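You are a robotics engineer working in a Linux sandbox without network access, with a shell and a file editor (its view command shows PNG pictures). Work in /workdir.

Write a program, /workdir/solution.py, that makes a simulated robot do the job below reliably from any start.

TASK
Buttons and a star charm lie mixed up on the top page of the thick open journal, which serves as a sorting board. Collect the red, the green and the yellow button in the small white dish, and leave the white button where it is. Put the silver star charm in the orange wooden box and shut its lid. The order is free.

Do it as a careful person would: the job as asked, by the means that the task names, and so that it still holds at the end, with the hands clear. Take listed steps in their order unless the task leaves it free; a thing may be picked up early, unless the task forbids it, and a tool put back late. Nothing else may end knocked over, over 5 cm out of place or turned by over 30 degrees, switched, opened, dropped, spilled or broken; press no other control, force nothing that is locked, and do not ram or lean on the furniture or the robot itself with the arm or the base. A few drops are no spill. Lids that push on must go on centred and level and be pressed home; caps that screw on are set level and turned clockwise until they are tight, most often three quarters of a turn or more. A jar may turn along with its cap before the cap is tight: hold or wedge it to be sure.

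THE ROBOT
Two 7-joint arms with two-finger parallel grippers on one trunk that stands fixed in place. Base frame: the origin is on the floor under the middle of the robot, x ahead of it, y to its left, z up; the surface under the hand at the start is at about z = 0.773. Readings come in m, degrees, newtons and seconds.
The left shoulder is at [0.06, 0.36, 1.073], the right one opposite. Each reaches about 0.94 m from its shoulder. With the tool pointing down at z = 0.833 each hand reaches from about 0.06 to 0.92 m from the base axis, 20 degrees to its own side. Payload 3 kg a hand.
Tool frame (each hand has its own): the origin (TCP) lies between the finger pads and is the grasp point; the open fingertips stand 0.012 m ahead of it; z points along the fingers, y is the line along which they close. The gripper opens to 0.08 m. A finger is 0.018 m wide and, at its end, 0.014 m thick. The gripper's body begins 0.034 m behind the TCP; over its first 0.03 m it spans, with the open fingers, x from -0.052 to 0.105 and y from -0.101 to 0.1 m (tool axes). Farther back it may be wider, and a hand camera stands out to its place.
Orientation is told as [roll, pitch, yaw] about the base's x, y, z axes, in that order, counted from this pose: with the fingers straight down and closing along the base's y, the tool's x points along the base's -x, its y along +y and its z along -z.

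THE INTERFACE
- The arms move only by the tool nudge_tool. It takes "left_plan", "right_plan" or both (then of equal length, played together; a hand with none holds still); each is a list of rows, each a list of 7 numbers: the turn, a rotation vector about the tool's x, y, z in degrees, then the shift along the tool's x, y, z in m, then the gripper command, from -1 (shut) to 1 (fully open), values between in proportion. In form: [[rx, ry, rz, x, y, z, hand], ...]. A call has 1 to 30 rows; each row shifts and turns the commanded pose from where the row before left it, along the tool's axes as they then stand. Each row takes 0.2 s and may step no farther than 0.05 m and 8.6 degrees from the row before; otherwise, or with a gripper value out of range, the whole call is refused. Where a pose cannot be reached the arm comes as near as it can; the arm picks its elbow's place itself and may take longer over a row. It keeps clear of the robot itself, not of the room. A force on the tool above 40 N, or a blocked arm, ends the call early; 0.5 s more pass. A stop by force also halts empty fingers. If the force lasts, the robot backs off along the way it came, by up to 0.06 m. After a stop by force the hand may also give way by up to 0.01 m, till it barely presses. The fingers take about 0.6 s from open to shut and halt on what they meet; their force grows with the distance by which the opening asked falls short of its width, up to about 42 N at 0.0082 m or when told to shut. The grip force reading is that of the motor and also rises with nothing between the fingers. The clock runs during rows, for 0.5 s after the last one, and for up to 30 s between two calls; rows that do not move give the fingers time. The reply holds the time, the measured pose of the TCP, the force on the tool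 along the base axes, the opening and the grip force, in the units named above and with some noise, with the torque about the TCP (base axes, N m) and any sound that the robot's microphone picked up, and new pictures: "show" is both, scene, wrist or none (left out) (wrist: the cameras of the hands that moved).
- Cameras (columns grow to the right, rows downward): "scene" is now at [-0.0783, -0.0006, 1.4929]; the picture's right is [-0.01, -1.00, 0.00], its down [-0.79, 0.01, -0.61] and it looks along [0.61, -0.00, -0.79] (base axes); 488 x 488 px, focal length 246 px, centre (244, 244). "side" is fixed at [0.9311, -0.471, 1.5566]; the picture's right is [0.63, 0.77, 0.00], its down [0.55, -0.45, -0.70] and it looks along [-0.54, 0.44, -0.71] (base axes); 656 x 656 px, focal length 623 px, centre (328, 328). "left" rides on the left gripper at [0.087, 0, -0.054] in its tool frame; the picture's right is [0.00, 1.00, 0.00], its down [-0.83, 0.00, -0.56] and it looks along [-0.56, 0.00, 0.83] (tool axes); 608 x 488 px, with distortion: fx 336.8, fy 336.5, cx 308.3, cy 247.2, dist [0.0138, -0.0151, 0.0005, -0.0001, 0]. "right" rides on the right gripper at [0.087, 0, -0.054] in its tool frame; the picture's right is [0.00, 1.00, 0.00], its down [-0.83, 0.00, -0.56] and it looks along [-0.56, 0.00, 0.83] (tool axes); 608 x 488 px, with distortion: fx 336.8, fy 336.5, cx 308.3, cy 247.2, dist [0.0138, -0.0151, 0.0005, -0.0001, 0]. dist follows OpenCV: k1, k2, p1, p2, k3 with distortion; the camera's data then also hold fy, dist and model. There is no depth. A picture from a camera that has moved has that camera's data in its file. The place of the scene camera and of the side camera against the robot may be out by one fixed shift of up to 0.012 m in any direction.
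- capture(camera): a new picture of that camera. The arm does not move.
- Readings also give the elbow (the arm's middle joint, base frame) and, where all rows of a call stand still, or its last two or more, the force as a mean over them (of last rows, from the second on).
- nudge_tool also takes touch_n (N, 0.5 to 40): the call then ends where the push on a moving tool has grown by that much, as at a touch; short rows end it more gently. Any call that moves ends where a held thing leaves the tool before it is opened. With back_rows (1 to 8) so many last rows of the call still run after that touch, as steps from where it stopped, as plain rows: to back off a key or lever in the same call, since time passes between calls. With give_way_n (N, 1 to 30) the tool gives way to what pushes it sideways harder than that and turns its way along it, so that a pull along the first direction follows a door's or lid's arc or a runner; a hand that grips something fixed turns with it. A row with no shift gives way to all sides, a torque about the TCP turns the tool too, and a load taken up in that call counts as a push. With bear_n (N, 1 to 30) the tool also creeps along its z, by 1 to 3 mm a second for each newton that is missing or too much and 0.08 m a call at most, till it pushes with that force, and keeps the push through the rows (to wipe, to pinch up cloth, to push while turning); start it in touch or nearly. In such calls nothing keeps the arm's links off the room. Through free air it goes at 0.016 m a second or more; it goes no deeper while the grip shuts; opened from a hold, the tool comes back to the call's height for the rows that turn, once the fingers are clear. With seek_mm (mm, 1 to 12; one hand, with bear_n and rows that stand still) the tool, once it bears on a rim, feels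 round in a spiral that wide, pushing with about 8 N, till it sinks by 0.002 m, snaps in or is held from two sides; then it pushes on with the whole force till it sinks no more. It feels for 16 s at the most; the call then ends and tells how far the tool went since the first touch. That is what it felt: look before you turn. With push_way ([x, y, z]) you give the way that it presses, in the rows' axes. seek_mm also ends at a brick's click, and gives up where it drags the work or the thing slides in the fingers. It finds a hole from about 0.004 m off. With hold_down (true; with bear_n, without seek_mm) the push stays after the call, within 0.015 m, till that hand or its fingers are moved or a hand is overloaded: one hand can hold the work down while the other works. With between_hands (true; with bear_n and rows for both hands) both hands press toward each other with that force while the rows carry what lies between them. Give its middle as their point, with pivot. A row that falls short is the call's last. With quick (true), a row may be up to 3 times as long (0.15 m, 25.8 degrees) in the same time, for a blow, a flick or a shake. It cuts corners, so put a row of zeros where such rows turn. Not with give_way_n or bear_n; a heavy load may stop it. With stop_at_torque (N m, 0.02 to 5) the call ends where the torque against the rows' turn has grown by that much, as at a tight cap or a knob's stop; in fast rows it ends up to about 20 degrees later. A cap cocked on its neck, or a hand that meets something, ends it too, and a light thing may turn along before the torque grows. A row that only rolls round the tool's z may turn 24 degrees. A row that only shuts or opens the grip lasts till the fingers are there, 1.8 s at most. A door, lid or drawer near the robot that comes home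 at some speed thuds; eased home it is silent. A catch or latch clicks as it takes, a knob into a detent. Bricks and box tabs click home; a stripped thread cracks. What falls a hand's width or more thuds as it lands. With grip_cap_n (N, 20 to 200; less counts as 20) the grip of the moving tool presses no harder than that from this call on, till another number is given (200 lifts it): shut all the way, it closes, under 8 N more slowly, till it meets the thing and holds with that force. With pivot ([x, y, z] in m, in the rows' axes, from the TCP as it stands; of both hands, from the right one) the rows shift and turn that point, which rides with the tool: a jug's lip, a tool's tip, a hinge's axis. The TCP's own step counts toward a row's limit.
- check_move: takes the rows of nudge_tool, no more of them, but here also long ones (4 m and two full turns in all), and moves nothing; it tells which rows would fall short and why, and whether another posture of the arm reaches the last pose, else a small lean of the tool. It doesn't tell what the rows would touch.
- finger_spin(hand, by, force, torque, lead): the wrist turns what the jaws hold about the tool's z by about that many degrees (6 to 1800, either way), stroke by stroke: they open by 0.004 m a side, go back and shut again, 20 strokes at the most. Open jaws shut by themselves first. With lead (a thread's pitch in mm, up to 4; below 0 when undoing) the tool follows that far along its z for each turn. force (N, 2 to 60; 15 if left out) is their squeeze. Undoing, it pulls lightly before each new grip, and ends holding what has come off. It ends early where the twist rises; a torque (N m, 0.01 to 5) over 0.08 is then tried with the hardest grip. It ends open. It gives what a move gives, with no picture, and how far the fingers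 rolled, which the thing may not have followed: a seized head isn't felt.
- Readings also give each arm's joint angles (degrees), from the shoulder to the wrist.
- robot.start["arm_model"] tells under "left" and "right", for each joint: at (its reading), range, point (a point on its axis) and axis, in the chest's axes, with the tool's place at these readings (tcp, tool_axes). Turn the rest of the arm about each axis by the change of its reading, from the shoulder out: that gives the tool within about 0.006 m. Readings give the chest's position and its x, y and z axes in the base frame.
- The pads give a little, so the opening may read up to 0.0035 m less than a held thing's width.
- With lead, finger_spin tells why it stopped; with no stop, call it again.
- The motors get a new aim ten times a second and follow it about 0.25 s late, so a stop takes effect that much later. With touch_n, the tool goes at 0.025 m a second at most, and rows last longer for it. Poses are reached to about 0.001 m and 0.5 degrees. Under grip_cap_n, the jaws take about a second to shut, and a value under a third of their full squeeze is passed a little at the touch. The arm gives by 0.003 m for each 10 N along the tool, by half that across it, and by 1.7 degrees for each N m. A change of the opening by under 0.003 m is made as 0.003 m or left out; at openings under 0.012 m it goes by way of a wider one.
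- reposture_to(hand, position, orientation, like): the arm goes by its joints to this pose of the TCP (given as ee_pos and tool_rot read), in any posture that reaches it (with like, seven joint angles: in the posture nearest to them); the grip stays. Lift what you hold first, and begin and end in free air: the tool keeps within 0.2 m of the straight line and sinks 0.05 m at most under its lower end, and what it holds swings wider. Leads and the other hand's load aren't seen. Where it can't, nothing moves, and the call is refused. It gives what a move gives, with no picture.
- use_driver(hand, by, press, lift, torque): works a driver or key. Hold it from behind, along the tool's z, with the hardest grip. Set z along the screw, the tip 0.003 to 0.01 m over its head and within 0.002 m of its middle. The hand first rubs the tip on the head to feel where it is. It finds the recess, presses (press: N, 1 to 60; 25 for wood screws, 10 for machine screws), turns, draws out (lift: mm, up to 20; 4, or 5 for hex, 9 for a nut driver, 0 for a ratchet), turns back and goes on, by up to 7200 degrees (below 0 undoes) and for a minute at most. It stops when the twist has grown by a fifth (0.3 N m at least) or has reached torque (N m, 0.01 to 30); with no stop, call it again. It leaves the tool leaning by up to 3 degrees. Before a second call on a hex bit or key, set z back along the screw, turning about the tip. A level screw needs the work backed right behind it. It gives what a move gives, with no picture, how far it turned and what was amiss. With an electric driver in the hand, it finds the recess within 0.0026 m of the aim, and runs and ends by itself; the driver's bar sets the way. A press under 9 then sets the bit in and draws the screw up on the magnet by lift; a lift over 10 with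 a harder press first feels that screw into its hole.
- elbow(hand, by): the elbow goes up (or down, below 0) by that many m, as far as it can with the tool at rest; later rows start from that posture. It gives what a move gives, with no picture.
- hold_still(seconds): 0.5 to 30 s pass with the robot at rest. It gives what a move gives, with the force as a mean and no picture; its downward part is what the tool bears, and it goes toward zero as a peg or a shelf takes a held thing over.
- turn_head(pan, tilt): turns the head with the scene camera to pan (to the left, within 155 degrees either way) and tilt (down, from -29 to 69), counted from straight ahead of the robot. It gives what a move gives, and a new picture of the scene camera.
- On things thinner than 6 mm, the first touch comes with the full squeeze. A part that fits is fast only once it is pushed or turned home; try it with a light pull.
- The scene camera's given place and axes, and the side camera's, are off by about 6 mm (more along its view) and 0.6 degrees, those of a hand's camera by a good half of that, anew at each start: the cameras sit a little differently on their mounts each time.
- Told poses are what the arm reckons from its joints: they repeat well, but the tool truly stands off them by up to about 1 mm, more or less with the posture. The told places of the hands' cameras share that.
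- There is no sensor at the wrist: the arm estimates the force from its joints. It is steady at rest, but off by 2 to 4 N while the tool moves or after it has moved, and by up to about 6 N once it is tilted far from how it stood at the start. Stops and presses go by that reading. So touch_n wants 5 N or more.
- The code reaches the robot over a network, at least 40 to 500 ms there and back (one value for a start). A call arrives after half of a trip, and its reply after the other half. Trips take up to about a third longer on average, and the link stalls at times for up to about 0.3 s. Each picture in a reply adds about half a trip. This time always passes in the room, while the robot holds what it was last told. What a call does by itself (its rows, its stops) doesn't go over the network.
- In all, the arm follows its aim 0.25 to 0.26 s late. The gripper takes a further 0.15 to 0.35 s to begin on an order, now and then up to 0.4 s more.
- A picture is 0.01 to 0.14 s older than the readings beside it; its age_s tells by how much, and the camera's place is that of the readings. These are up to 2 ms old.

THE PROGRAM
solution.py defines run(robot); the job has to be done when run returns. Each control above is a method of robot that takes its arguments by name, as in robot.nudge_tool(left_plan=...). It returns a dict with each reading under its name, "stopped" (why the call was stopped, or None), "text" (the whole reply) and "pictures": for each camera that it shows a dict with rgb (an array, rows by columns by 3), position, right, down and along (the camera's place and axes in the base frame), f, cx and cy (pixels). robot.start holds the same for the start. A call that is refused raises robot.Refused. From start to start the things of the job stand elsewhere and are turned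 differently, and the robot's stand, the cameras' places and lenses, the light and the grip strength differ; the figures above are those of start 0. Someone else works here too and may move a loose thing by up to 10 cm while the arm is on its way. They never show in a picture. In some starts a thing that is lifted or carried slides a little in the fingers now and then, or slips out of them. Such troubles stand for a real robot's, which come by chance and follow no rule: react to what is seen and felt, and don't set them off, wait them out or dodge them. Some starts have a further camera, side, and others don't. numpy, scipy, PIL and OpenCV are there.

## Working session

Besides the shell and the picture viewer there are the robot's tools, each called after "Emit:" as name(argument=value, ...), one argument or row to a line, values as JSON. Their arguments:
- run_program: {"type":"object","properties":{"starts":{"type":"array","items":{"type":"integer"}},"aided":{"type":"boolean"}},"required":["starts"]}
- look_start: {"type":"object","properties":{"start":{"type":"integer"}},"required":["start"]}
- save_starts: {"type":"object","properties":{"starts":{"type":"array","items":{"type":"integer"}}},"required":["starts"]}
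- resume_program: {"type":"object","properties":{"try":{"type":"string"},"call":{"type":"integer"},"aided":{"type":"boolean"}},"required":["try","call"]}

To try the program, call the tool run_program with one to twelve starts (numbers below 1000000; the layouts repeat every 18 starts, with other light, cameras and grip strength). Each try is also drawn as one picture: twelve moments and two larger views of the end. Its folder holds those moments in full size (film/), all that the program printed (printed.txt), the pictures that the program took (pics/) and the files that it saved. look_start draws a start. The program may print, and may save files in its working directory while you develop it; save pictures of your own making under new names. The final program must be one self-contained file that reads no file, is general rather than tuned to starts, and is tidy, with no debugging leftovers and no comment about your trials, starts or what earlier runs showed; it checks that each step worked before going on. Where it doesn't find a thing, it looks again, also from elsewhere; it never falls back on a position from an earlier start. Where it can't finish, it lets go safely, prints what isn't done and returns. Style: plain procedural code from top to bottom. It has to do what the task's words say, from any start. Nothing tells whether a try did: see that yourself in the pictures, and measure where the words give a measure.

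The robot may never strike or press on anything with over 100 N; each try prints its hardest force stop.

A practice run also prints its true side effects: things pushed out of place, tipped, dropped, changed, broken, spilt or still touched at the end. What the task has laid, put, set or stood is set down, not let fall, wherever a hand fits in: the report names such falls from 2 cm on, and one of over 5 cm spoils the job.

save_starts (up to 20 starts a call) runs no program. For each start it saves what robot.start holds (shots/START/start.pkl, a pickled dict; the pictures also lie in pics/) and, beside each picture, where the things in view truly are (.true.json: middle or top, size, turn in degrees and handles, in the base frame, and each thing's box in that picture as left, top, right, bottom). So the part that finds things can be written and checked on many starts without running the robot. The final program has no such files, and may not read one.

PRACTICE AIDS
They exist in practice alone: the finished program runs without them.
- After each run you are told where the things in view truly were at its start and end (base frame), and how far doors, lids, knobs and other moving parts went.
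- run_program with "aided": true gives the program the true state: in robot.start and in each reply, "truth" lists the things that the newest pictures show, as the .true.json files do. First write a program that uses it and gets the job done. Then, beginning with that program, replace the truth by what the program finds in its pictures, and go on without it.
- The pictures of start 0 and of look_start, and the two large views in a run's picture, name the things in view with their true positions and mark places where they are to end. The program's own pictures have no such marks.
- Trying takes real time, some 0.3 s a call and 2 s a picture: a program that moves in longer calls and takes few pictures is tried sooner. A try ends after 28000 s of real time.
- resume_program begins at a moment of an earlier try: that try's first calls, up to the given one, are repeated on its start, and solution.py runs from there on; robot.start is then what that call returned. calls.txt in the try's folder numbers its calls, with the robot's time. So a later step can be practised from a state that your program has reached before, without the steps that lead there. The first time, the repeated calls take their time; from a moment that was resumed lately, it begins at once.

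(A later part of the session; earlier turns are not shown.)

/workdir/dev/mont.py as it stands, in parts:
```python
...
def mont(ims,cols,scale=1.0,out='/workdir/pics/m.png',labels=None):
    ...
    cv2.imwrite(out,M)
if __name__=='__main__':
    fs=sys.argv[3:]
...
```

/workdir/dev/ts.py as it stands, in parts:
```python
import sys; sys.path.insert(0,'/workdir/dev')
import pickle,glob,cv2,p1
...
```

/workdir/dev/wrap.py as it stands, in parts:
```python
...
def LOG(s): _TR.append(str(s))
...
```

```bash
cd /workdir && cat dev/p2.py && cat dev/wrap.py && cat dev/build.sh
```

```text
def find(view, thing):
    """Poses of "star", "dish", "box" or the button of a colour."""
    if thing in COLOURS:
        return find_buttons(view, thing)
    return {"star": find_stars, "dish": find_dishes, "box": find_boxes}[thing](view)


def at_level(view, pose, z):
    """The pose slid along the line of sight to a level that is known better."""
    ray = pose[:3] - view["pos"]
    return np.r_[view["pos"] + ray * (z - view["pos"][2]) / ray[2], pose[3:]]


def buttons_in_dish(view, dish):
    """Colour and place of each button that shows in the dish."""
    grid = np.mgrid[-0.042:0.042:0.001, -0.042:0.042:0.001].reshape(2, -1).T
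    grid = grid[np.linalg.norm(grid, axis=1) < 0.042]
    points = dish[:3] + np.c_[grid, np.full(len(grid), DISH_FLOOR + BUTTON_HEIGHT)]
    pixels = project(view, points)
    hsv, free = sample(view["hsv"], np.round(pixels)), is_free(view, pixels)
    patches = {colour: points[colour_mask(hsv, colour) & free] for colour in BUTTONS}
    return {colour: patch.mean(0) for colour, patch in patches.items() if len(patch) > 60}


# ---------------------------------------------------------------- the arms
# A hand's posture: place of the TCP, yaw, and lean (a level vector, in degrees, toward which the fingers point).

def orientation(yaw, lean):
    turn = Rotation.from_rotvec(np.cross(lean, UP), degrees=True) * Rotation.from_euler("z", yaw, degrees=True)
    return turn.as_matrix() @ TOOL_DOWN


def pitched(yaw, pitch):
    """The lean that raises the camera's side of the hand and keeps both fingertips equally high."""
    return -pitch * heading(yaw)


def describe_arm(start, hand):
    """What the planning needs to know about an arm and its camera."""
    model = start["arm_model"][hand]
    shoulder, elbow, wrist = (np.array(model["point"][k]) for k in (1, 3, 5))
    fingers = np.array(model["axis"][6]) * np.sign(np.dot(model["axis"][6], model["tcp"] - wrist))
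    length = (model["tcp"] - wrist) @ fingers
    error, score = mount_error(start, hand)
    return {
        "shoulder": start["chest position"] + shoulder @ np.array(start["chest axes"]),
        "span": np.linalg.norm(elbow - shoulder) + np.linalg.norm(wrist - elbow),
        "hand_length": length,
        "wrist_offset": np.linalg.norm(model["tcp"] - wrist - length * fingers),
        "yaw_per_roll": -np.sign(np.dot(model["axis"][6], fingers)),
        "roll_range": np.array(model["range"][6]),
        "opening": start[hand + "_gripper_width"],
        "error": error,
        "error_score": score,
        "gains": white_balance(start["pictures"][hand]),
    }


def bearing(arm, point):
    return math.degrees(math.atan2(point[1] - arm["shoulder"][1], point[0] - arm["shoulder"][0]))


def yaw_range(arm, point):
    low, high = np.sort(arm["yaw_per_roll"] * arm["roll_range"]) + bearing(arm, point)
    return low + 10, high - 10


def nearest_yaw(arm, point, wanted):
    """The yaw within the wrist's range that comes nearest to the wanted direction."""
    low, high = yaw_range(arm, point)
    return float(np.clip((low + high) / 2 + wrap(wanted - (low + high) / 2), low, high))


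def stretch(arm, point, lean):
    """How far the wrist would be from the shoulder, less the arm's span."""
    fingers = orientation(0, lean)[:, 2]
    out = heading(bearing(arm, point))
    out = out - fingers * (out @ fingers)
    wrist = point - arm["hand_length"] * fingers - arm["wrist_offset"] * out / np.linalg.norm(out)
    return np.linalg.norm(wrist - arm["shoulder"]) - arm["span"]


def least_pitch(arm, point, yaw):
    """The smallest pitch with which the hand reaches the point at this yaw, or None."""
    return next((p for p in range(0, 33, 2) if stretch(arm, point, pitched(yaw, p)) < -0.013), None)


def posture(state, hand):
    arm, reading = state["arms"][hand], state["reading"]
    position, axes = tool_pose(reading, hand)
    level = axes[:, 2] * [1, 1, 0]
    size = np.linalg.norm(level)
    lean = level * math.degrees(math.asin(min(size, 1.0))) / max(size, 1e-9)
    turn = TOOL_DOWN @ orientation(0, lean).T @ axes @ TOOL_DOWN
    about = bearing(arm, position) + arm["yaw_per_roll"] * reading[hand + "_joint angles"][6]
    return position, about + wrap(math.degrees(math.atan2(turn[1, 0], turn[0, 0])) - about), lean


def move(state, hand, stops, step=0.04, look=False, **options):
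    """Go through the stops (place, yaw, lean, opening) in straight lines. False if the robot stopped early."""
    arm = state["arms"][hand]
    last = posture(state, hand) + (stops[0][3],)
    position, axes = tool_pose(state["reading"], hand)
    rows = []
    for stop in stops:
        turn = abs(stop[1] - last[1]) + np.linalg.norm(stop[2] - last[2])
        count = max(1, math.ceil(np.linalg.norm(stop[0] - last[0]) / step), math.ceil(turn / 7.5))
        for k in range(1, count + 1):
            place, yaw, lean, opening = (a + (b - a) * k / count for a, b in zip(last, stop))
            aimed = orientation(yaw, lean)
            rows.append([*Rotation.from_matrix(axes.T @ aimed).as_rotvec(degrees=True),
                         *(axes.T @ (place - position)), np.clip(2 * opening / FULL_OPENING - 1, -1, 1)])
            position, axes = place, aimed
        last = stop
    if look:
        rows += [[0.0] * 6 + rows[-1][6:]] * 2
    rows = np.array(rows).tolist()
    for first in range(0, len(rows), 30):
        plan = {hand + "_plan": rows[first:first + 30]}
        if look and first + 30 >= len(rows):
            plan["show"] = "wrist"
        state["reading"] = state["robot"].nudge_tool(**plan, **options)
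        arm["opening"] = last[3]
        if state["reading"]["stopped"]:
            return False
    return True


def view_of(state, hand):
    """The hand camera's view from where it is now."""
    arm, reading = state["arms"][hand], state["reading"]
    if hand not in (reading.get("pictures") or {}):
        state["reading"] = reading = {**reading, **state["robot"].capture(camera=hand)}
    return hand_view(reading, hand, arm["error"], arm["gains"])


def set_opening(state, hand, opening):
    state["arms"][hand]["opening"] = opening
    row = [0.0] * 6 + [2 * opening / FULL_OPENING - 1]
    state["reading"] = state["robot"].nudge_tool(**{hand + "_plan": [row]})


def holds(state, hand):
    """Whether the shut fingers have a button or the star between them."""
    return state["arms"][hand]["opening"] == 0 and 0.010 < state["reading"][hand + "_gripper_width"] < 0.027


def clear_height(state):
    """The lowest z of the TCP at which the hand passes over the journal and the box."""
    if state["lid_shut"]:
        return TABLE_Z + PILE_HEIGHT + FINGERTIP + 0.015
    return TABLE_Z + BOX_HEIGHT + BOX_DEPTH + FINGERTIP + 0.02


def travel(state, hand, place, yaw, lean=LEVEL, opening=None, look=False):
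    """Go to a posture: up first and down last, unless it is close by."""
    now, now_yaw, now_lean = posture(state, hand)
    held = state["arms"][hand]["opening"]
    opening = held if opening is None else opening
    stops = []
    if apart(now, place) > 0.025 or abs(yaw - now_yaw) > 20:
        clear = clear_height(state)
        if now[2] < clear:
            stops.append((np.r_[now[:2], clear], now_yaw, now_lean, held))
        if place[2] < clear:
            stops.append((np.r_[place[:2], clear], yaw, lean, opening))
    return move(state, hand, stops + [(place, yaw, lean, opening)], look=look)


def feel_down(state, hand, place, yaw, lean=LEVEL, look=False):
    """Go slowly to the place; True if something was touched on the way."""
    stop = (place, yaw, lean, state["arms"][hand]["opening"])
    return not move(state, hand, [stop], step=0.003, look=look, touch_n=6)


def park(state, hand):
    """Take the hand out of the way, to its own side."""
    shoulder = state["arms"][hand]["shoulder"]
    place = shoulder + [0.30, math.copysign(0.12, shoulder[1]), 0.0]
    now, yaw, lean = posture(state, hand)
    if np.linalg.norm(now - place) > 0.03:
        opening = state["arms"][hand]["opening"]
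        up = np.r_[now[:2], max(now[2], HIGH_Z)]
        move(state, hand, [(up, yaw, lean, opening), (place, 0.0, LEVEL, opening)])


def use(state, hand):
    """Make room for this hand."""
    park(state, "left" if hand == "right" else "right")
    return hand


def nearer_hand(state, *points):
    return min(HANDS, key=lambda hand: max(apart(state["arms"][hand]["shoulder"], p) for p in points))


# ---------------------------------------------------------------- looking

def survey(state):
    """Look over the table with both hands, and note the dish, the box and the buttons."""
    views = [view_of(state, hand) for hand in HANDS]
    for hand in HANDS:
        arm = state["arms"][hand]
        place = np.array([0.42, math.copysign(0.22, arm["shoulder"][1]), TABLE_Z + 0.36])
        move(state, hand, [(place, 0.0, -14 * heading(0), FULL_OPENING)], look=True)
        view_of(state, hand)
        error, score = mount_error(state["reading"], hand)
        if score > arm["error_score"]:
            arm.update(error=error, error_score=score)
        views.append(view_of(state, hand))
    for thing in ("dish", "box") + BUTTONS:
        seen = [(np.linalg.norm(pose[:3] - view["pos"]), pose) for view in views for pose in find(view, thing)[:1]]
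        if seen:
            state["places"][thing] = min(seen, key=lambda item: item[0])[1]


def look_from_above(state, hand, point, wanted_yaw=None, z=None):
    """A view of the point from over it, or from as near as the arm comes."""
    arm = state["arms"][hand]
    place = np.r_[point[:2], HIGH_Z if z is None else z]
    while stretch(arm, place, LEVEL) > -0.02:
        place -= 0.01 * heading(bearing(arm, place))
    if wanted_yaw is None and apart(place, point) > 0.03:
        wanted_yaw = bearing(arm, place)
    yaw = posture(state, hand)[1]
    yaw = np.clip(yaw, *yaw_range(arm, place)) if wanted_yaw is None else nearest_yaw(arm, place, wanted_yaw)
    travel(state, hand, place, yaw, opening=None if holds(state, hand) else OPENING, look=True)
    return view_of(state, hand)


def spot(state, view, thing):
    """The thing's pose in this view, or None. Of several, the one nearest to where it was."""
    known = state["places"].get(thing)
    poses = [pose for pose in find(view, thing) if all(apart(pose, p) > 0.012 for p in state["decoys"][thing])]
    if not poses:
        return None
    state["places"][thing] = poses[0] if known is None else min(poses, key=lambda pose: apart(pose, known))
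    return state["places"][thing]


def search(state, thing, hand=None):
    """Look for the thing where it was, then round there, then all over the table. Gives pose and view."""
    places = state["places"]
    on_page = [places[name] for name in BUTTONS if name in places and places[name][2] > TABLE_Z + 0.01]
    if thing in places:
        near = places[thing][:2]
    elif thing not in ("dish", "box") and on_page:
        near = np.mean(on_page, 0)[:2]
    else:
        near = np.array([0.55, 0.0])
    grid = [np.array([x, y]) for x in (0.30, 0.48, 0.66) for y in (-0.48, -0.24, 0.0, 0.24, 0.48)]
    looks = [(near, None), (near - [0.10, 0], 0), (near + [0.04, 0], 180), (near - [0, 0.05], 90), (near + [0, 0.05], -90)]
    looks += [(point, 0) for point in sorted(grid, key=lambda point: apart(point + [0.05, 0], near))]
    for point, yaw in looks:
        looker = hand or nearer_hand(state, point)
        if hand and apart(state["arms"][hand]["shoulder"], point) > 0.85:
            continue
        view = look_from_above(state, use(state, looker), np.maximum(point, [0.26, -1]), yaw)
        pose = spot(state, view, thing)
        if pose is not None:
            return pose, view
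    return None, None


# ---------------------------------------------------------------- picking up

def grasp_place(pose, yaw, pitch):
    """The TCP's place when the fingertips rest on the surface on both sides of the thing."""
    axes = orientation(yaw, pitched(yaw, pitch))
    low_corner = axes @ [-0.009, 0, FINGERTIP]
    return pose[:3] - low_corner + heading(yaw) * (0.009 - 0.005 * min(pitch / 16, 1))


def clutter(view, pose, yaw):
    """How much the ground under the two fingers differs from the ground right round the thing."""
    ring = project(view, circle_edges(pose[:3], 0.017)[:, 0])
    ground = np.median(sample(view["log"], ring), 0)
    worst = 0.0
    for side in (1, -1):
        foot = corners(np.linspace(-0.011, 0.011, 8), side * np.linspace(0.017, 0.036, 8), (0.002,))
        pixels = project(view, pose[:3] + foot @ np.array([heading(yaw), heading(yaw + 90), UP]))
        change = sample(view["log"], pixels) - ground
        differs = np.linalg.norm(change - 0.7 * change.mean(1, keepdims=True), axis=1)
        worst = max(worst, np.mean(np.minimum(differs / 0.2, 1) * is_free(view, pixels)))
    return worst


def choose_grasp(state, hand, thing, pose, view):
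    """Yaw and pitch that reach the thing, with room for the fingers and little turning; or None."""
    arm = state["arms"][hand]
    low, high = yaw_range(arm, pose)
    now = posture(state, hand)[1]
    # The star is held with one point against one pad and the two opposite points against the other.
    first, every = (pose[3] + 90, 36) if thing == "star" else (now, 12)
    options = []
    for yaw in np.arange(low + (first - low) % every, high, every):
        pitch = least_pitch(arm, pose[:3] + UP * FINGERTIP, yaw)
        if pitch is not None:
            failed = sum(apart(pose, p) < 0.01 and abs(wrap(yaw - y, 180)) < 30 for p, y in state["misses"])
            cost = pitch / 10 + abs(yaw - now) / 200 + 4 * clutter(view, pose, yaw) + 3 * failed
            options.append((cost, yaw, pitch))
    return min(options)[1:] if options else None


def close_in(state, hand, thing, pose, view):
    """Bring the open fingers just over the thing, looking at each step. Gives pose, view, yaw and pitch."""
    height = 0.075
    for _ in range(6):
        grasp = choose_grasp(state, hand, thing, pose, view)
        if grasp is None:
            return None
        yaw, pitch = grasp
        place = grasp_place(pose, yaw, pitch) + UP * height
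        travel(state, hand, place, yaw, pitched(yaw, pitch), OPENING, look=True)
        view, before = view_of(state, hand), pose
        pose = spot(state, view, thing)
        if pose is None:
            return None
        steady = apart(at_level(view, pose, before[2]), before) < 0.012 and abs(pose[2] - before[2]) < 0.02
        if steady and height < 0.05:
            if thing == "star":
                yaw += wrap(pose[3] + 90 - yaw, 36)
            return pose, view, yaw, pitch
        height = 0.03 if steady else 0.075
    return None


def between_fingers(view, thing, pose):
    """The thing's pose as seen with the fingertips down beside it, or None."""
    if thing == "star":
        seen = fit_star(view, pose)[0]
        return seen if star_score(view, seen) > 0.4 else None
    return next((seen for seen in find_buttons(view, thing) if apart(seen, pose) < 0.03), None)
< truncated lines 334-348 >
...rise = posture(state, hand)[0][2] - place[2]
        if not touched or rise > 0.007:
            return False
        pose = at_level(view, pose, pose[2] + rise)
        low_view = view_of(state, hand)
        seen = between_fingers(low_view, thing, pose)
        if seen is not None:
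            pose, view = at_level(low_view, seen, pose[2]), low_view
        off = grasp_place(pose, yaw, pitch) - posture(state, hand)[0]
        LOG(f"touch {thing} rise {rise*1e3:.1f} seen {seen is not None} off {off @ heading(yaw)*1e3:.1f} {off @ heading(yaw + 90)*1e3:.1f} yaw {yaw:.0f} pitch {pitch} pose {pose.round(4)}")
        if abs(off @ heading(yaw)) < 0.002 and abs(off @ heading(yaw + 90)) < 0.004:
            break
        move(state, hand, [(posture(state, hand)[0] + UP * 0.008, yaw, lean, OPENING)])
    else:
        return False
    set_opening(state, hand, 0.0)
    if holds(state, hand):
        move(state, hand, [(posture(state, hand)[0] + UP * 0.025, yaw, lean, 0.0)], step=0.01)
    LOG(f"grip {state['reading'][hand + '_gripper_width']}")
    if not holds(state, hand):
        return False
    state["misses"].pop()
    return True


# ---------------------------------------------------------------- putting down

def let_go(state, hand):
    """Open just enough to free what is held, and rise straight up."""
    opening = state["reading"][hand + "_gripper_width"] + 0.008
    set_opening(state, hand, opening)
    place, yaw, lean = posture(state, hand)
    move(state, hand, [(place + UP * 0.03, yaw, lean, opening)], step=0.015)


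def hover_over(state, hand, thing, z, yaw_for):
    """With something in the fingers, come to rest over the dish or the box. Gives its pose and the view."""
    arm = state["arms"][hand]
    for _ in range(6):
        before = state["places"][thing]
        yaw = yaw_for(before)
        if stretch(arm, np.r_[before[:2], TABLE_Z + FINGERTIP], LEVEL) > -0.003:
            break
        travel(state, hand, np.r_[before[:2], z], yaw, look=True)
        if not holds(state, hand):
            break
        view = view_of(state, hand)
        pose = spot(state, view, thing)
        if pose is None:
            if search(state, thing, hand)[0] is None:
                break
        elif apart(pose, before) < 0.025 and abs(yaw_for(pose) - yaw) < 15:
            return pose, view
    return None, None


def put_in_dish(state, hand):
    """Set the held button down on a free part of the dish's floor."""
    arm = state["arms"][hand]
    for _ in range(3):
        dish, view = hover_over(state, hand, "dish", clear_height(state),
                                lambda pose: np.clip(posture(state, hand)[1], *yaw_range(arm, pose)))
        if dish is None:
            return False
        others, now, options = buttons_in_dish(view, dish).values(), posture(state, hand)[1], []
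        for yaw in np.arange(*yaw_range(arm, dish), 10):
            for side in (1, -1):
                point = dish + side * 0.0135 * heading(yaw)
                crowding = sum(abs(apart(point, other) - 0.0245) for other in others)
                options.append((200 * crowding + abs(yaw - now) / 200, yaw, tuple(point)))
        _, yaw, point = min(options)
        place = np.array(point) + UP * (DISH_FLOOR + FINGERTIP + 0.0055)
        move(state, hand, [(np.r_[place[:2], dish[2] + DISH_HEIGHT + FINGERTIP + 0.012], yaw, LEVEL, 0.0)], step=0.02)
        if holds(state, hand):
            feel_down(state, hand, place, yaw, look=True)
        if not holds(state, hand):
            return False
        view = view_of(state, hand)
        rim = circle_edges(dish + UP * DISH_HEIGHT, 0.85 * DISH_RADIUS)[:, 0]
        pixels = project(view, rim)
        pale = np.mean(sample(view["hsv"], pixels[is_free(view, pixels)])[:, 1] < 0.28)
        LOG(f"dish {dish.round(4)} rise {(posture(state, hand)[0][2] - place[2])*1e3:.1f} pale {pale:.2f}")
        if pale > 0.8 and posture(state, hand)[0][2] < place[2] + 0.01:
            let_go(state, hand)
            return True
        move(state, hand, [(np.r_[place[:2], clear_height(state)], yaw, LEVEL, 0.0)])
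    return False


def put_in_box(state, hand):
    """Set the held star down in the box, with the hand's flat side toward the open lid."""
    arm = state["arms"][hand]
    for _ in range(3):
        box, view = hover_over(state, hand, "box", clear_height(state) + 0.01,
                               lambda pose: nearest_yaw(arm, pose, pose[3]))
        if box is None:
            return False
        yaw = nearest_yaw(arm, box, box[3])
        place = box[:3] - 0.012 * heading(box[3]) + UP * (BOX_FLOOR + FINGERTIP + 0.0045)
        move(state, hand, [(np.r_[place[:2], posture(state, hand)[0][2] - 0.01], yaw, LEVEL, 0.0),
                           (place + UP * 0.05, yaw, LEVEL, 0.0)], step=0.02)
        if holds(state, hand):
            feel_down(state, hand, place, yaw, look=True)
        if not holds(state, hand):
            return False
        view = view_of(state, hand)
        orange = colour_mask(view["hsv"], "orange")[(box_mask(view, box) & view["free"]) > 0].mean()
        LOG(f"box {box.round(4)} yaw {yaw:.0f} rise {(posture(state, hand)[0][2] - place[2])*1e3:.1f} orange {orange:.2f}")
        if orange > 0.8 and posture(state, hand)[0][2] < place[2] + 0.012:
            let_go(state, hand)
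            return True
        move(state, hand, [(np.r_[place[:2], clear_height(state)], yaw, LEVEL, 0.0)])
    return False


def put_aside(state, hand):
    """Set down what is still held where it was picked up, or else where the hand is."""
    place, yaw, lean = posture(state, hand)
    if "picked" in state["arms"][hand]:
        place, yaw, lean = state["arms"][hand]["picked"]
        travel(state, hand, place + UP * 0.03, yaw, lean)
    feel_down(state, hand, np.r_[place[:2], TABLE_Z + FINGERTIP - 0.005], yaw, lean)
    let_go(state, hand)


# ---------------------------------------------------------------- the steps of the job

def carry(state, hand, thing, pose, view, put):
    """Pick the thing up and put it down; note where to look for it afterwards."""
    if pick_up(state, use(state, hand), thing, pose, view):
        state["arms"][hand]["picked"] = posture(state, hand)
        done = put(state, hand)
        LOG(f"put {thing} {done} at {posture(state, hand)[0]}")
        if not done and holds(state, hand):
            put_aside(state, hand)
        state["places"][thing] = np.r_[posture(state, hand)[0][:2], TABLE_Z]
        return done
    LOG(f"pick {thing} failed")
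    set_opening(state, hand, OPENING)
    place, yaw, lean = posture(state, hand)
    move(state, hand, [(np.r_[place[:2], max(place[2], clear_height(state))], yaw, lean, OPENING)])
    return False


def in_box(box, pose):
    ahead, along, _ = box_axes(box) @ (pose[:3] - box[:3])
    return abs(ahead) < BOX_DEPTH / 2 - 0.008 and abs(along) < BOX_LENGTH / 2 - 0.008


def star_hand(state, star, box):
    """The hand that best reaches both the star and the box, and can face the lid."""
    def cost(hand):
        arm = state["arms"][hand]
        far = max(stretch(arm, np.r_[p[:2], p[2] + FINGERTIP], LEVEL) for p in (star, box))
        askew = abs(wrap(nearest_yaw(arm, box, box[3]) - box[3]))
        return askew / 10 + 100 * max(far + 0.015, 0) + apart(arm["shoulder"], box)
    return min(HANDS, key=cost)


def star_seen_in_box(state, hand):
    """Look into the box, from two heights if need be."""
    for z in (clear_height(state), clear_height(state) + 0.05):
        box = state["places"]["box"]
        view = look_from_above(state, hand, box[:3] + 0.03 * heading(box[3]), box[3], z)
        box = spot(state, view, "box")
        if box is not None and any(in_box(box, at_level(view, pose, box[2] + BOX_FLOOR)) for pose in find_stars(view)):
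            return True
    return False


def box_the_star(state):
    for _ in range(ATTEMPTS):
        if "box" not in state["places"] and search(state, "box")[0] is None:
            return False
        star, view = search(state, "star")
        if star is None:
            return False
        box = state["places"]["box"]
        hand = star_hand(state, star, box)
        if in_box(box, at_level(view, star, box[2] + BOX_FLOOR)) or carry(state, hand, "star", star, view, put_in_box):
            if star_seen_in_box(state, use(state, hand)):
                return True
    return False


def lid_stops(box, yaw):
    """The way that brings the lid down between the fingers: the rear one tips it, the front one lowers it."""
    back, along, _ = box_axes(box)
    hinge = box[:3] + back * BOX_DEPTH / 2 + UP * BOX_HEIGHT - 0.012 * along     # beside the clasp

    def stop(front_finger, tip_height, opening):
        return hinge - back * (front_finger - opening / 2) + UP * (tip_height + FINGERTIP), yaw, LEVEL, opening

    stops = [stop(0.0, 0.085, 0.048), stop(0.0, 0.050, 0.048), stop(0.012, 0.050, 0.026)]
    for angle, opening in ((55, 0.026), (45, 0.032), (37, 0.042), (30, 0.054), (23, 0.068), (15, 0.08), (0, 0.08)):
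        edge = BOX_DEPTH * heading(angle)
        stops.append(stop(edge[0], max(edge[1] - 0.011, 0.002), opening))
    return stops + [stop(BOX_DEPTH + 0.004, 0.002, 0.08)]


def shut_lid(state):
    for _ in range(3):
        hand = use(state, state["box_hand"] if "box_hand" in state else nearer_hand(state, state["places"]["box"]))
        arm, box = state["arms"][hand], state["places"]["box"]
        low, high = yaw_range(arm, box)
        now = posture(state, hand)[1]
        yaw = min((y for y in box[3] + 90 + 180 * np.arange(-4, 4) if low <= y <= high), key=lambda y: abs(y - now))
        stops = lid_stops(box, yaw)
        travel(state, hand, stops[0][0] + UP * 0.01, yaw, opening=stops[0][3], look=True)
        view = view_of(state, hand)
        seen = spot(state, view, "box")
        LOG(f"lid box {None if seen is None else seen.round(4)} was {box.round(4)}")
        if seen is None or apart(seen, box) > 0.01 or abs(wrap(seen[3] - box[3])) > 8:
            if seen is None and search(state, "box")[0] is None:
                return False
            continue
        stops = lid_stops(box, yaw)
        move(state, hand, stops[:1])
        if feel_down(state, hand, stops[1][0], yaw):
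            continue
        move(state, hand, stops[1:4], step=0.006)
        move(state, hand, stops[3:], step=0.002)
        top = box[:3] - 0.015 * heading(box[3]) + UP * (BOX_HEIGHT + LID_THICKNESS + FINGERTIP)
        move(state, hand, [(posture(state, hand)[0] + UP * 0.03, yaw, LEVEL, FULL_OPENING)], step=0.015)
        set_opening(state, hand, 0.0)
        move(state, hand, [(top + UP * 0.015, yaw, LEVEL, 0.0)])
        touched = feel_down(state, hand, top - UP * 0.006, yaw)
        rise = posture(state, hand)[0][2] - top[2]
        LOG(f"lid touched {touched} rise {rise*1e3:.1f}")
        if touched and abs(rise) < 0.004:
            state["lid_shut"] = True
            return True
    return False


def look_into_dish(state, hand):
    """The buttons that lie in the dish, or None if there is no dish to be found."""
    for _ in range(3):
        if "dish" in state["places"]:
            before = state["places"]["dish"]
            view = look_from_above(state, use(state, hand), before, z=clear_height(state) + 0.02)
            dish = spot(state, view, "dish")
            if dish is not None and apart(dish, before) < 0.03:
                return buttons_in_dish(view, dish)
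            if dish is not None:
                continue
        if search(state, "dish")[0] is None:
            break
    return None


def collect_buttons(state):
    """Gives the colours that are not in the dish at the end."""
    if "dish" not in state["places"] and search(state, "dish")[0] is None:
        return list(BUTTONS)
    tries, inside = dict.fromkeys(BUTTONS, 0), {}
    while True:
        wanted = [colour for colour in BUTTONS if colour not in inside and tries[colour] < ATTEMPTS]
        if not wanted:
            return [colour for colour in BUTTONS if colour not in inside]
        colour, dish = wanted[0], state["places"]["dish"]
        tries[colour] += 1
        hand = nearer_hand(state, dish, state["places"].get(colour, dish))
        pose, view = search(state, colour)
        if pose is None:
            tries[colour] = ATTEMPTS
            continue
        hand = nearer_hand(state, pose, dish)
        if apart(pose, dish) < DISH_RADIUS - 0.008 or carry(state, hand, colour, pose, view, put_in_dish):
            inside = look_into_dish(state, hand) or {}
            LOG(f"inside {inside}")


def run(robot):
    state = {
        "robot": robot,
        "reading": robot.start,
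        "arms": {hand: describe_arm(robot.start, hand) for hand in HANDS},
        "places": {},
        "decoys": {thing: [] for thing in ("star", "dish", "box") + BUTTONS},
        "misses": [],
        "lid_shut": False,
    }
    survey(state)
    LOG(f"survey {state['places']}")
    left_undone = []
    if not box_the_star(state):
        left_undone.append("the star is not in the box, and the lid is open")
    elif not shut_lid(state):
        left_undone.append("the lid is not shut")
    left_undone += [f"the {colour} button is not in the dish" for colour in collect_buttons(state)]
    for hand in HANDS:
        park(state, hand)
    print("Not done: " + "; ".join(left_undone) + "." if left_undone else "Done.")


# ---- dev wrapper
import pickle as _pk, time as _time
_TR=[]; _CALLS=[]
def LOG(s): _TR.append(str(s))
class _R:
    def __init__(s,r): s.r=r; s.start=r.start; s.Refused=r.Refused; s.n=0
    def __getattr__(s,name):
        def f(**k):
            out=getattr(s.r,name)(**k); s.n+=1
            _CALLS.append((name,k,{a:(b if a!='pictures' else {c:dict(p,rgb=cv2.imencode('.png',p['rgb'])[1]) for c,p in (b or {}).items()}) for a,b in out.items()}))
            h='left' if 'left_plan' in k or k.get('camera')=='left' else 'right'
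            snd=[l for l in out['text'].split('\n') if l.startswith('heard')]
            _TR.append(f"  [{s.n}] {name[:5]} {h} n{len(k.get(h+'_plan',[]))} t{out.get('t')} {out.get(h+'_ee_pos')} {out.get(h+'_tool_rot')} w{out.get(h+'_gripper_width')} {'PIC' if out.get('pictures') else ''} {snd or ''} {(out.get('stopped') or '')[:90]}")
            return out
        return f
_run=run
def run(robot):
    try: _run(_R(robot))
    finally:
        open('trace.txt','w').write('\n'.join(_TR)+'\n'); _pk.dump((robot.start,_CALLS),open('calls.pkl','wb'))
#!/bin/bash
cd /workdir
if [ "$1" = final ]; then
  (sed '/^DEBUG = None/d' dev/p1.py; cat dev/p2.py) | grep -v -E '^\s*(LOG\(|if DEBUG is not None)' | cat -s | python3 -c "
import sys,re
s=sys.stdin.read()
s=re.sub(r'\n+(def |# -----)',r'\n\n\n\1',s)
s=re.sub(r'(\n#[^\n]*)\n\n\ndef ',r'\1\n\ndef ',s)
sys.stdout.write(s)" > solution.py
else
  cat dev/p1.py <(echo; echo) dev/p2.py dev/wrap.py $2 > solution.py
fi
python3 -c "import ast;ast.parse(open('/workdir/solution.py').read())"
```

```bash
cd /workdir && sed -n 328,352p dev/p2.py && ls runs && dev/build.sh dev && echo built
```

```text
def between_fingers(view, thing, pose):
    """The thing's pose as seen with the fingertips down beside it, or None."""
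    if thing == "star":
        seen = fit_star(view, pose)[0]
        return seen if star_score(view, seen) > 0.4 else None
    return next((seen for seen in find_buttons(view, thing) if apart(seen, pose) < 0.03), None)


def pick_up(state, hand, thing, pose, view):
    """Take the thing from where it lies. True if it is in the fingers."""
    closed_in = close_in(state, hand, thing, pose, view)
    if closed_in is None:
        return False
    pose, view, yaw, pitch = closed_in
    lean = pitched(yaw, pitch)
    state["misses"].append((pose, yaw))
    for _ in range(3):
        place = grasp_place(pose, yaw, pitch)
        move(state, hand, [(place + UP * 0.012, yaw, lean, OPENING)], step=0.01)
        touched = feel_down(state, hand, place - UP * 0.012, yaw, lean, look=True)
        rise = posture(state, hand)[0][2] - place[2]
        if not touched or rise > 0.007:
            return False
        pose = at_level(view, pose, pose[2] + rise)
        low_view = view_of(state, hand)
002_start0
003_start10
003_start16
003_start3
003_start4
built
```

Emit:
run_program(
  starts=[0],
)

```text
start 0: the program ran to its end; ended at 198 s after 75 calls; force stops 0; side effects: none; picture: runs/004_start0/film.png
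truly, at the start (base frame, m): star charm middle [0.67, 0.038, 0.824], turned -90.0 degrees; wooden trinket box middle [0.483, 0.262, 0.774], turned -169.0 degrees; trinket box lid middle [0.492, 0.213, 0.821], turned to 110.0 degrees (shut 0.0, open 110.0); button middle [0.667, -0.024, 0.824], turned -90.0 degrees; trinket dish middle [0.473, -0.308, 0.773], turned 82.0 degrees; button middle [0.724, -0.008, 0.824], turned -90.0 degrees; button middle [0.782, 0.008, 0.824], turned -90.0 degrees; star charm middle [0.509, 0.275, 0.765], turned -160.0 degrees; star charm middle [0.452, 0.263, 0.765], turned -120.0 degrees; eraser middle [0.57, 0.4, 0.766], turned -70.0 degrees; journal cover middle [0.686, 0.14, 0.81], turned to 190.0 degrees (shut 0.0, open 190.0); sailing boat chipboard shape middle [0.598, -0.167, 0.775], turned -90.0 degrees; kelp chipboard shape middle [0.6, -0.21, 0.775], turned -90.0 degrees; lighthouse chipboard shape middle [0.612, -0.13, 0.775], turned -90.0 degrees; glue cap middle [0.712, -0.41, 0.935], turned 162.0 degrees; seahorse chipboard shape middle [0.61, -0.101, 0.775], turned -90.0 degrees
truly, at the end (base frame, m): star charm middle [0.481, 0.267, 0.765], turned -62.0 degrees; wooden trinket box middle [0.484, 0.257, 0.774], turned -169.0 degrees; trinket box lid middle [0.484, 0.257, 0.791], turned to -0.0 degrees (shut 0.0, open 110.0); button middle [0.465, -0.323, 0.766], turned -93.0 degrees; trinket dish middle [0.472, -0.31, 0.773], turned 81.0 degrees; button middle [0.467, -0.301, 0.766], turned -48.0 degrees; button middle [0.483, -0.32, 0.768], turned -114.0 degrees; eraser middle [0.57, 0.4, 0.766], turned -70.0 degrees; glue cap middle [0.712, -0.41, 0.935], turned 162.0 degrees; blank hang tag middle [0.585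, 0.53, 0.761], turned -88.0 degrees; bone folder middle [0.6, -0.57, 0.776], turned -78.0 degrees; kelp sticker middle [0.593, -0.354, 0.774], its own corners [[0.579, -0.325, 0.774], [0.579, -0.382, 0.774], [0.607, -0.382, 0.774], [0.607, -0.325, 0.774]], 100% lying open; fair winds sticker middle [0.626, -0.354, 0.774], its own corners [[0.614, -0.325, 0.774], [0.614, -0.382, 0.774], [0.638, -0.382, 0.774], [0.638, -0.325, 0.774]], 100% lying open; glue bottle middle [0.712, -0.41, 0.858], turned 162.0 degrees; starfish sticker middle [0.621, -0.292, 0.774], its own corners [[0.601, -0.266, 0.774], [0.601, -0.318, 0.774], [0.651, -0.318, 0.774], [0.651, -0.266, 0.774]], 100% lying open; blank hang tag middle [0.665, 0.53, 0.761], turned -94.0 degrees
truly, parts that move: trinket box lid turns from 0 (shut) to 110 (open) degrees: 110 at the start, -0 to 110 on the way, -0 at the end; journal cover turns from 0 (shut) to 190 (open) degrees: 190 at the start, 190 to 190 on the way, 190 at the end; first journal insert turns from 0 (shut) to 180 (open) degrees: -0 at the start, -0 to -0 on the way, 0 at the end; second journal insert turns from 0 (shut) to 175 (open) degrees: -0 at the start, -0 to -0 on the way, -0 at the end; third journal insert turns from 0 (shut) to 160 (open) degrees: -0 at the start, -0 to -0 on the way, -0 at the end
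Done.
```

```bash
cd /workdir && cut -c1-230 runs/004_start0/trace.txt
```

```text
  [1] nudge left n7 t2.4 [0.4199, 0.2195, 1.1199] [0.0, 14.0, 0.0] w0.0799 PIC  
  [2] nudge right n6 t4.5 [0.4199, -0.2201, 1.1202] [-0.2, 13.9, -0.1] w0.0799 PIC  
survey {'dish': array([ 0.47143608, -0.30792365,  0.75970275]), 'box': array([4.81587977e-01, 2.62548409e-01, 7.62171906e-01, 2.80104505e+02,
       1.10000000e+02]), 'red': array([ 0.6690527 , -0.01945565,  0.8144786 ]), 'green': array([0.73480681, 0.00176438, 0.80653772]), 'yellow': array([0.77503132, 0.01153583, 0.82725864])}
  [3] nudge left n8 t8.4 [0.3599, 0.4791, 1.0726] [-0.2, 0.0, -0.1] w0.0799   
  [4] nudge right n13 t11.6 [0.7252, -0.0012, 0.981] [0.2, 0.3, -0.2] w0.0364 PIC  
  [5] nudge right n5 t15.4 [0.6264, -0.0031, 0.9793] [0.2, -0.3, 0.2] w0.0364 PIC  
  [6] nudge right n27 t23.8 [0.7487, -0.0101, 0.9801] [0.1, 0.0, 180.0] w0.0364 PIC  
  [7] nudge right n26 t31.5 [0.3589, -0.4799, 1.0738] [-0.3, 0.1, -0.3] w0.0364   
  [8] nudge left n17 t35.5 [0.6653, 0.0425, 0.8982] [0.1, -0.2, -35.5] w0.0357 PIC  
  [9] nudge left n12 t40.6 [0.6756, 0.0341, 0.9003] [0.1, 0.1, -108.1] w0.0357 PIC  
  [10] nudge left n4 t44.2 [0.6665, 0.033, 0.8559] [0.1, 0.1, -108.1] w0.0357 PIC  
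  [11] nudge left n2 t46.6 [0.67, 0.0377, 0.8462] [-0.4, 0.0, -108.1] w0.0357   
  [12] nudge left n11 t48.5 [0.6699, 0.0378, 0.8351] [0.0, -0.4, -107.6] w0.0357 PIC  stopped in row 7 (left hand): the force on the tool changed by as much as was asked; the c
touch star rise 1.1 seen False off -0.6 -0.3 yaw -108 pitch 0 pose [6.69800e-01 3.84000e-02 8.23100e-01 5.42122e+01]
  [13] nudge left n1 t49.8 [0.6699, 0.0378, 0.8353] [0.0, -0.4, -107.6] w0.0204   
  [14] nudge left n3 t51.0 [0.6698, 0.038, 0.8601] [-0.2, 0.0, -107.6] w0.0204   
grip 0.0204
  [15] nudge left n11 t53.8 [0.4821, 0.2633, 0.8991] [0.2, 0.1, -80.3] w0.0204 PIC  
  [16] nudge left n5 t55.7 [0.4815, 0.2719, 0.8256] [0.3, 0.1, -79.8] w0.0204   
  [17] nudge left n19 t59.8 [0.4825, 0.2718, 0.7796] [-0.1, -0.1, -79.9] w0.0204 PIC  stopped in row 17 (left hand): the force on the tool changed by as much as was asked; the 
box [4.838000e-01 2.605000e-01 7.542000e-01 2.801144e+02 1.100000e+02] yaw -80 rise 4.9 orange 0.89
  [18] nudge left n1 t61.0 [0.4815, 0.2719, 0.7796] [-0.1, -0.1, -79.9] w0.0282   
  [19] nudge left n3 t62.2 [0.4814, 0.272, 0.8094] [-0.1, -0.1, -79.9] w0.0282   
put star True at [0.4814 0.272  0.8094]
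  [20] nudge left n7 t64.2 [0.4901, 0.2315, 0.8902] [-0.2, -0.2, -79.9] w0.0364 PIC  
  [21] nudge left n14 t69.9 [0.4818, 0.2002, 0.8949] [-0.3, 0.0, -169.4] w0.0483 PIC  
lid box [4.830000e-01 2.622000e-01 7.605000e-01 2.812081e+02 1.100000e+02] was [4.829000e-01 2.608000e-01 7.599000e-01 2.806504e+02 1.100000e+02]
  [22] nudge left n1 t71.0 [0.4818, 0.2004, 0.8847] [0.2, -0.2, -169.3] w0.0483   
  [23] nudge left n12 t74.0 [0.4819, 0.2006, 0.8498] [0.2, -0.1, -169.3] w0.0483   
  [24] nudge left n10 t76.6 [0.4733, 0.2507, 0.8473] [-0.2, 0.5, -169.4] w0.0262   
  [25] nudge left n30 t83.1 [0.4708, 0.2571, 0.8023] [0.0, -0.3, -169.4] w0.0799  ['heard: thud'] 
  [26] nudge left n1 t83.9 [0.4708, 0.2581, 0.8023] [0.0, -0.2, -169.4] w0.0799   
  [27] nudge left n3 t85.1 [0.4707, 0.2588, 0.832] [0.1, -0.2, -169.3] w0.0799   
  [28] nudge left n1 t86.9 [0.4704, 0.2583, 0.8322] [0.0, -0.2, -169.4] w0.0   
  [29] nudge left n1 t87.6 [0.4803, 0.2759, 0.8212] [0.2, 0.2, -169.4] w0.0   
  [30] nudge left n8 t89.7 [0.4807, 0.2761, 0.8062] [0.1, 0.2, -169.4] w0.0   stopped in row 7 (left hand): the force on the tool changed by as much as was asked; the c
lid touched True rise 0.3
  [31] nudge left n28 t95.9 [0.3592, 0.4776, 1.075] [0.1, 0.0, 0.6] w0.0   
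  [32] nudge right n17 t99.8 [0.6697, -0.0201, 0.9805] [0.1, 0.0, -0.3] w0.0364 PIC  
  [33] nudge right n11 t102.7 [0.6656, -0.0243, 0.9075] [0.0, 0.2, 59.8] w0.0364 PIC  
  [34] nudge right n4 t104.2 [0.6672, -0.0234, 0.8615] [-0.1, -0.3, 59.8] w0.0364 PIC  
  [35] nudge right n2 t105.2 [0.6683, -0.0228, 0.8437] [0.1, 0.3, 59.8] w0.0364   
  [36] nudge right n10 t106.9 [0.6681, -0.0234, 0.834] [0.1, 0.2, 59.8] w0.0364 PIC  stopped in row 5 (right hand): the force on the tool changed by as much as was asked; the 
touch red rise 2.0 seen True off -1.4 0.3 yaw 60 pitch 0 pose [ 0.6671 -0.0244  0.822 ]
  [37] nudge right n1 t108.3 [0.6682, -0.0234, 0.8341] [0.1, 0.2, 59.8] w0.0201   
  [38] nudge right n3 t109.5 [0.6677, -0.0235, 0.8589] [0.3, -0.3, 59.8] w0.0201   
grip 0.0201
  [39] nudge right n11 t112.3 [0.4713, -0.3079, 0.8566] [-0.5, 0.1, 59.9] w0.0201 PIC  
  [40] nudge right n3 t113.7 [0.4662, -0.3198, 0.8081] [0.2, -0.1, 58.1] w0.0201   
  [41] nudge right n12 t116.7 [0.4664, -0.3199, 0.7802] [0.2, -0.1, 58.1] w0.0201 PIC  
dish [ 0.4732 -0.3085  0.7586] rise 0.1 pale 1.00
  [42] nudge right n1 t117.9 [0.4664, -0.3199, 0.7803] [0.2, -0.1, 58.1] w0.0282   
  [43] nudge right n3 t119.1 [0.4662, -0.3204, 0.81] [0.3, -0.1, 58.1] w0.0282   
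put red True at [ 0.4662 -0.3204  0.81  ]
  [44] nudge right n4 t120.6 [0.473, -0.307, 0.8774] [-0.4, 0.1, 58.0] w0.036 PIC  
inside {'red': array([ 0.46694607, -0.32313525,  0.76690446])}
  [45] nudge right n11 t123.7 [0.3605, -0.4811, 1.0734] [0.1, -0.3, 0.1] w0.036   
  [46] nudge left n18 t127.9 [0.735, 0.0025, 0.9803] [0.1, 0.0, 0.3] w0.036 PIC  
  [47] nudge left n17 t132.2 [0.3593, 0.4791, 1.0722] [-0.3, -0.4, 0.1] w0.036   
  [48] nudge right n18 t136.3 [0.7248, -0.0086, 0.9099] [-0.2, 0.1, 84.0] w0.036 PIC  
  [49] nudge right n4 t137.8 [0.725, -0.0075, 0.862] [-0.1, 0.1, 84.0] w0.036 PIC  
  [50] nudge right n2 t139.1 [0.726, -0.007, 0.8439] [0.4, -0.4, 84.0] w0.036   
  [51] nudge right n10 t140.9 [0.726, -0.0071, 0.834] [0.1, -0.2, 84.0] w0.036 PIC  stopped in row 6 (right hand): the force on the tool changed by as much as was asked; the 
touch green rise 2.0 seen False off -1.6 0.5 yaw 84 pitch 0 pose [ 0.7253 -0.0087  0.822 ]
  [52] nudge right n1 t142.1 [0.7259, -0.0069, 0.8341] [0.0, 0.3, 84.0] w0.0197   
  [53] nudge right n3 t143.3 [0.7252, -0.0072, 0.8584] [0.1, -0.2, 84.0] w0.0197   
grip 0.0197
  [54] nudge right n12 t146.3 [0.4747, -0.3093, 0.8563] [-0.3, 0.0, 84.1] w0.0197 PIC  
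  [55] nudge right n6 t148.3 [0.4659, -0.2993, 0.8087] [0.2, -0.3, 128.2] w0.0197   
  [56] nudge right n12 t151.3 [0.4673, -0.2981, 0.7807] [-0.2, 0.0, 128.0] w0.0201 PIC  
dish [ 0.4745 -0.309   0.7588] rise 0.4 pale 1.00
  [57] nudge right n1 t152.9 [0.4673, -0.2981, 0.7807] [-0.2, 0.0, 128.0] w0.0279   
  [58] nudge right n3 t154.0 [0.4667, -0.2989, 0.811] [-0.2, 0.0, 128.0] w0.0279   
put green True at [ 0.4667 -0.2989  0.811 ]
  [59] nudge right n4 t155.4 [0.4748, -0.3081, 0.8768] [-0.1, 0.0, 128.0] w0.036 PIC  
inside {'red': array([ 0.46969423, -0.32023587,  0.76661663]), 'green': array([ 0.47034185, -0.29964032,  0.76661663])}
  [60] nudge right n21 t160.5 [0.3596, -0.4783, 1.0743] [-0.1, -0.2, 0.0] w0.036   
  [61] nudge left n18 t164.7 [0.7572, 0.021, 0.9783] [0.0, -0.1, 0.2] w0.036 PIC  
  [62] nudge left n30 t171.4 [0.7827, 0.0076, 0.9114] [0.1, 3.9, 156.2] w0.036 PIC  
  [63] nudge left n4 t172.9 [0.7812, 0.0087, 0.8643] [0.1, 3.9, 156.2] w0.036 PIC  
  [64] nudge left n2 t173.9 [0.7813, 0.0075, 0.847] [0.1, 3.9, 156.2] w0.036   
  [65] nudge left n11 t175.9 [0.7812, 0.0087, 0.8359] [0.1, 3.8, 156.2] w0.036 PIC  stopped in row 7 (left hand): the force on the tool changed by as much as was asked; the c
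touch yellow rise 1.1 seen True off -0.8 0.6 yaw -204 pitch 4 pose [0.7814 0.008  0.8233]
  [66] nudge left n1 t177.2 [0.7811, 0.0087, 0.8361] [-0.1, 4.3, 156.2] w0.0201   
  [67] nudge left n3 t178.3 [0.7811, 0.0087, 0.8604] [0.0, 3.8, 156.2] w0.0201   
grip 0.0201
  [68] nudge left n14 t181.7 [0.4762, -0.3071, 0.8566] [-0.1, 0.2, 156.1] w0.0201 PIC  
  [69] nudge left n4 t183.3 [0.4828, -0.3186, 0.8093] [-0.1, -0.1, 132.9] w0.0201   
  [70] nudge left n12 t186.2 [0.4821, -0.3194, 0.7812] [-0.1, -0.1, 132.9] w0.0201 PIC  
dish [ 0.4739 -0.3083  0.76  ] rise -0.3 pale 0.92
  [71] nudge left n1 t187.8 [0.4821, -0.3194, 0.7812] [-0.1, -0.1, 132.4] w0.0279   
  [72] nudge left n3 t189.0 [0.4828, -0.3186, 0.811] [-0.1, -0.1, 132.4] w0.0279   
put yellow True at [ 0.4828 -0.3186  0.811 ]
  [73] nudge left n4 t190.3 [0.4738, -0.3087, 0.8776] [0.2, 0.2, 132.8] w0.036 PIC  
inside {'red': array([ 0.46418866, -0.32262756,  0.76746569]), 'green': array([ 0.46755249, -0.30130728,  0.76746569]), 'yellow': array([ 0.48207052, -0.32001972,  0.76746569])}
  [74] nudge left n30 t197.1 [0.3767, 0.3786, 1.0636] [-0.1, 0.1, -29.2] w0.036   
  [75] nudge left n4 t198.4 [0.3618, 0.4798, 1.0755] [-0.1, 0.1, -0.2] w0.036   
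```

View /workdir/runs/004_start0/film.png

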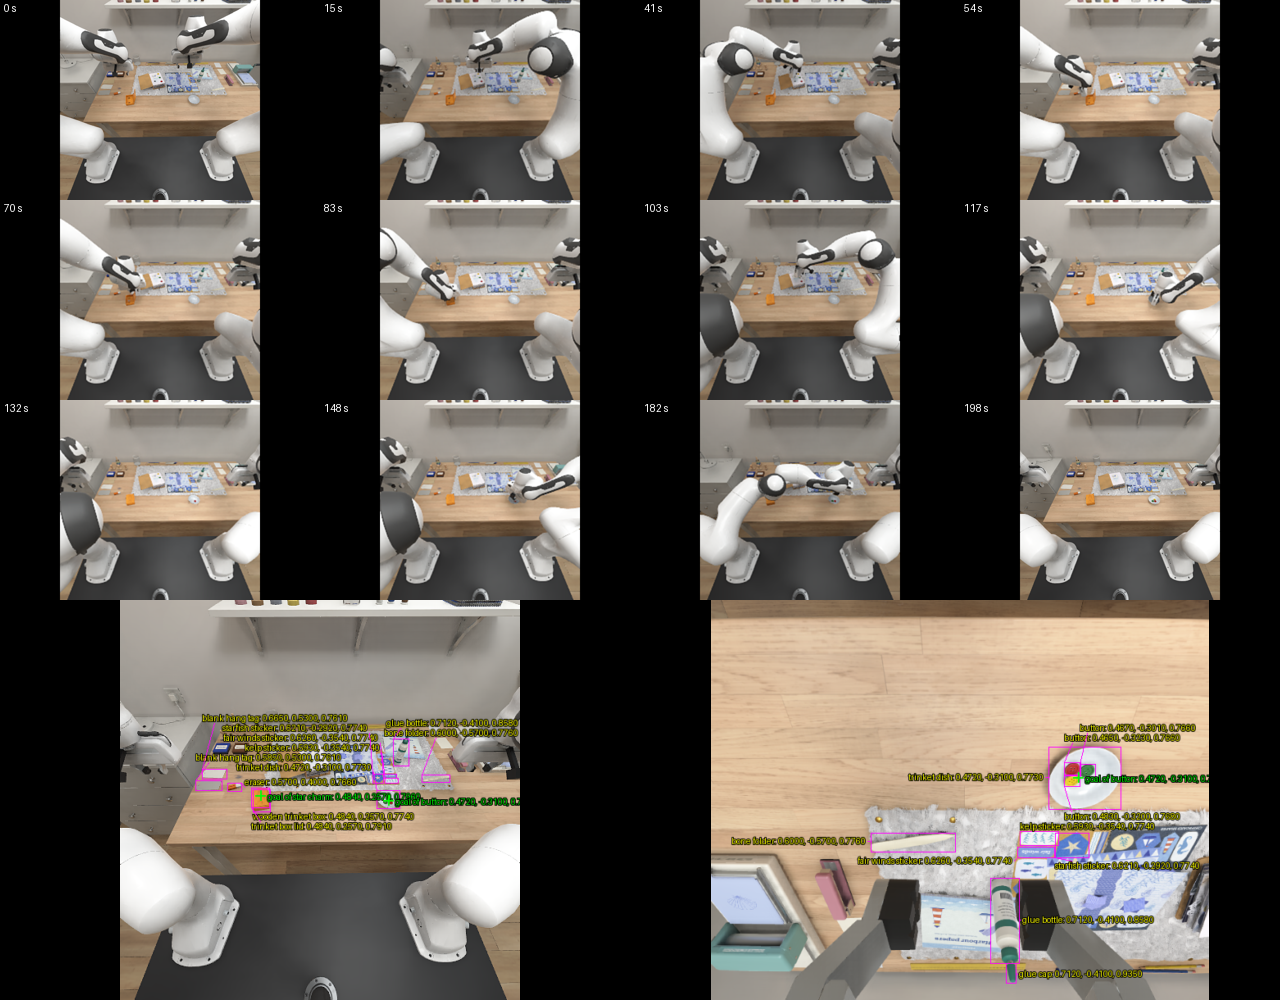

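```bash
cd /workdir && cat > dev/rv.py <<'EOF'
"""helpers to load a run: from rv import *"""
import pickle, sys, glob, cv2, numpy as np
sys.path.insert(0,'/workdir/dev')
from mont import mont
np.set_printoptions(precision=4,suppress=True,linewidth=200)
def sol():
    ns={}
    exec(open('/workdir/dev/p1.py').read()+'\n\n'+open('/workdir/dev/p2.py').read()+'\ndef LOG(s): pass\n',ns)
    return ns
def load(run):
    d=run if '/' in run else sorted(glob.glob(f'/workdir/runs/{run}*'))[0]
    start,calls=pickle.load(open(d+'/calls.pkl','rb'))
    out=[start]
    for n,k,r in calls:
        if r.get('pictures'):
            r['pictures']={c:dict(p,rgb=cv2.imdecode(p['rgb'],1)) for c,p in r['pictures'].items()}
        r['_name']=n; r['_k']=k
        out.append(r)
    return out
if __name__=='__main__':
    R=load(sys.argv[1]); cols=int(sys.argv[2]); sc=float(sys.argv[3]); ims=[]
    for a in sys.argv[4:]:
        for c,p in (R[int(a)].get('pictures') or {}).items():
            im=np.ascontiguousarray(p['rgb'][...,:3][...,::-1]).copy(); cv2.putText(im,f'{a} {c}',(5,25),0,0.9,(0,0,255),2); ims.append(im)
    mont(ims,cols,sc)
EOF
cat dev/mont.py; python3 dev/rv.py 004_start0 3 0.7 4 5 6 10 12 51
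```

```text
import cv2,sys,numpy as np
def mont(ims,cols,scale=1.0,out='/workdir/pics/m.png',labels=None):
    ims=[cv2.resize(i,None,fx=scale,fy=scale,interpolation=cv2.INTER_AREA if scale<1 else cv2.INTER_CUBIC) for i in ims]
    H=max(i.shape[0] for i in ims);W=max(i.shape[1] for i in ims)
    n=-(-len(ims)//cols); M=np.zeros((H*n,W*cols,3),np.uint8)
    for k,i in enumerate(ims):
        if i.ndim==2: i=cv2.cvtColor(i,cv2.COLOR_GRAY2BGR)
        i=i.copy()
        if labels: cv2.putText(i,str(labels[k]),(3,13),0,0.45,(255,0,255),1)
        M[k//cols*H:k//cols*H+i.shape[0],k%cols*W:k%cols*W+i.shape[1]]=i
    cv2.imwrite(out,M)
if __name__=='__main__':
    fs=sys.argv[3:]
    mont([cv2.imread(f) for f in fs],int(sys.argv[1]),float(sys.argv[2]),labels=[f.split('/')[-1][:-4] for f in fs])
```

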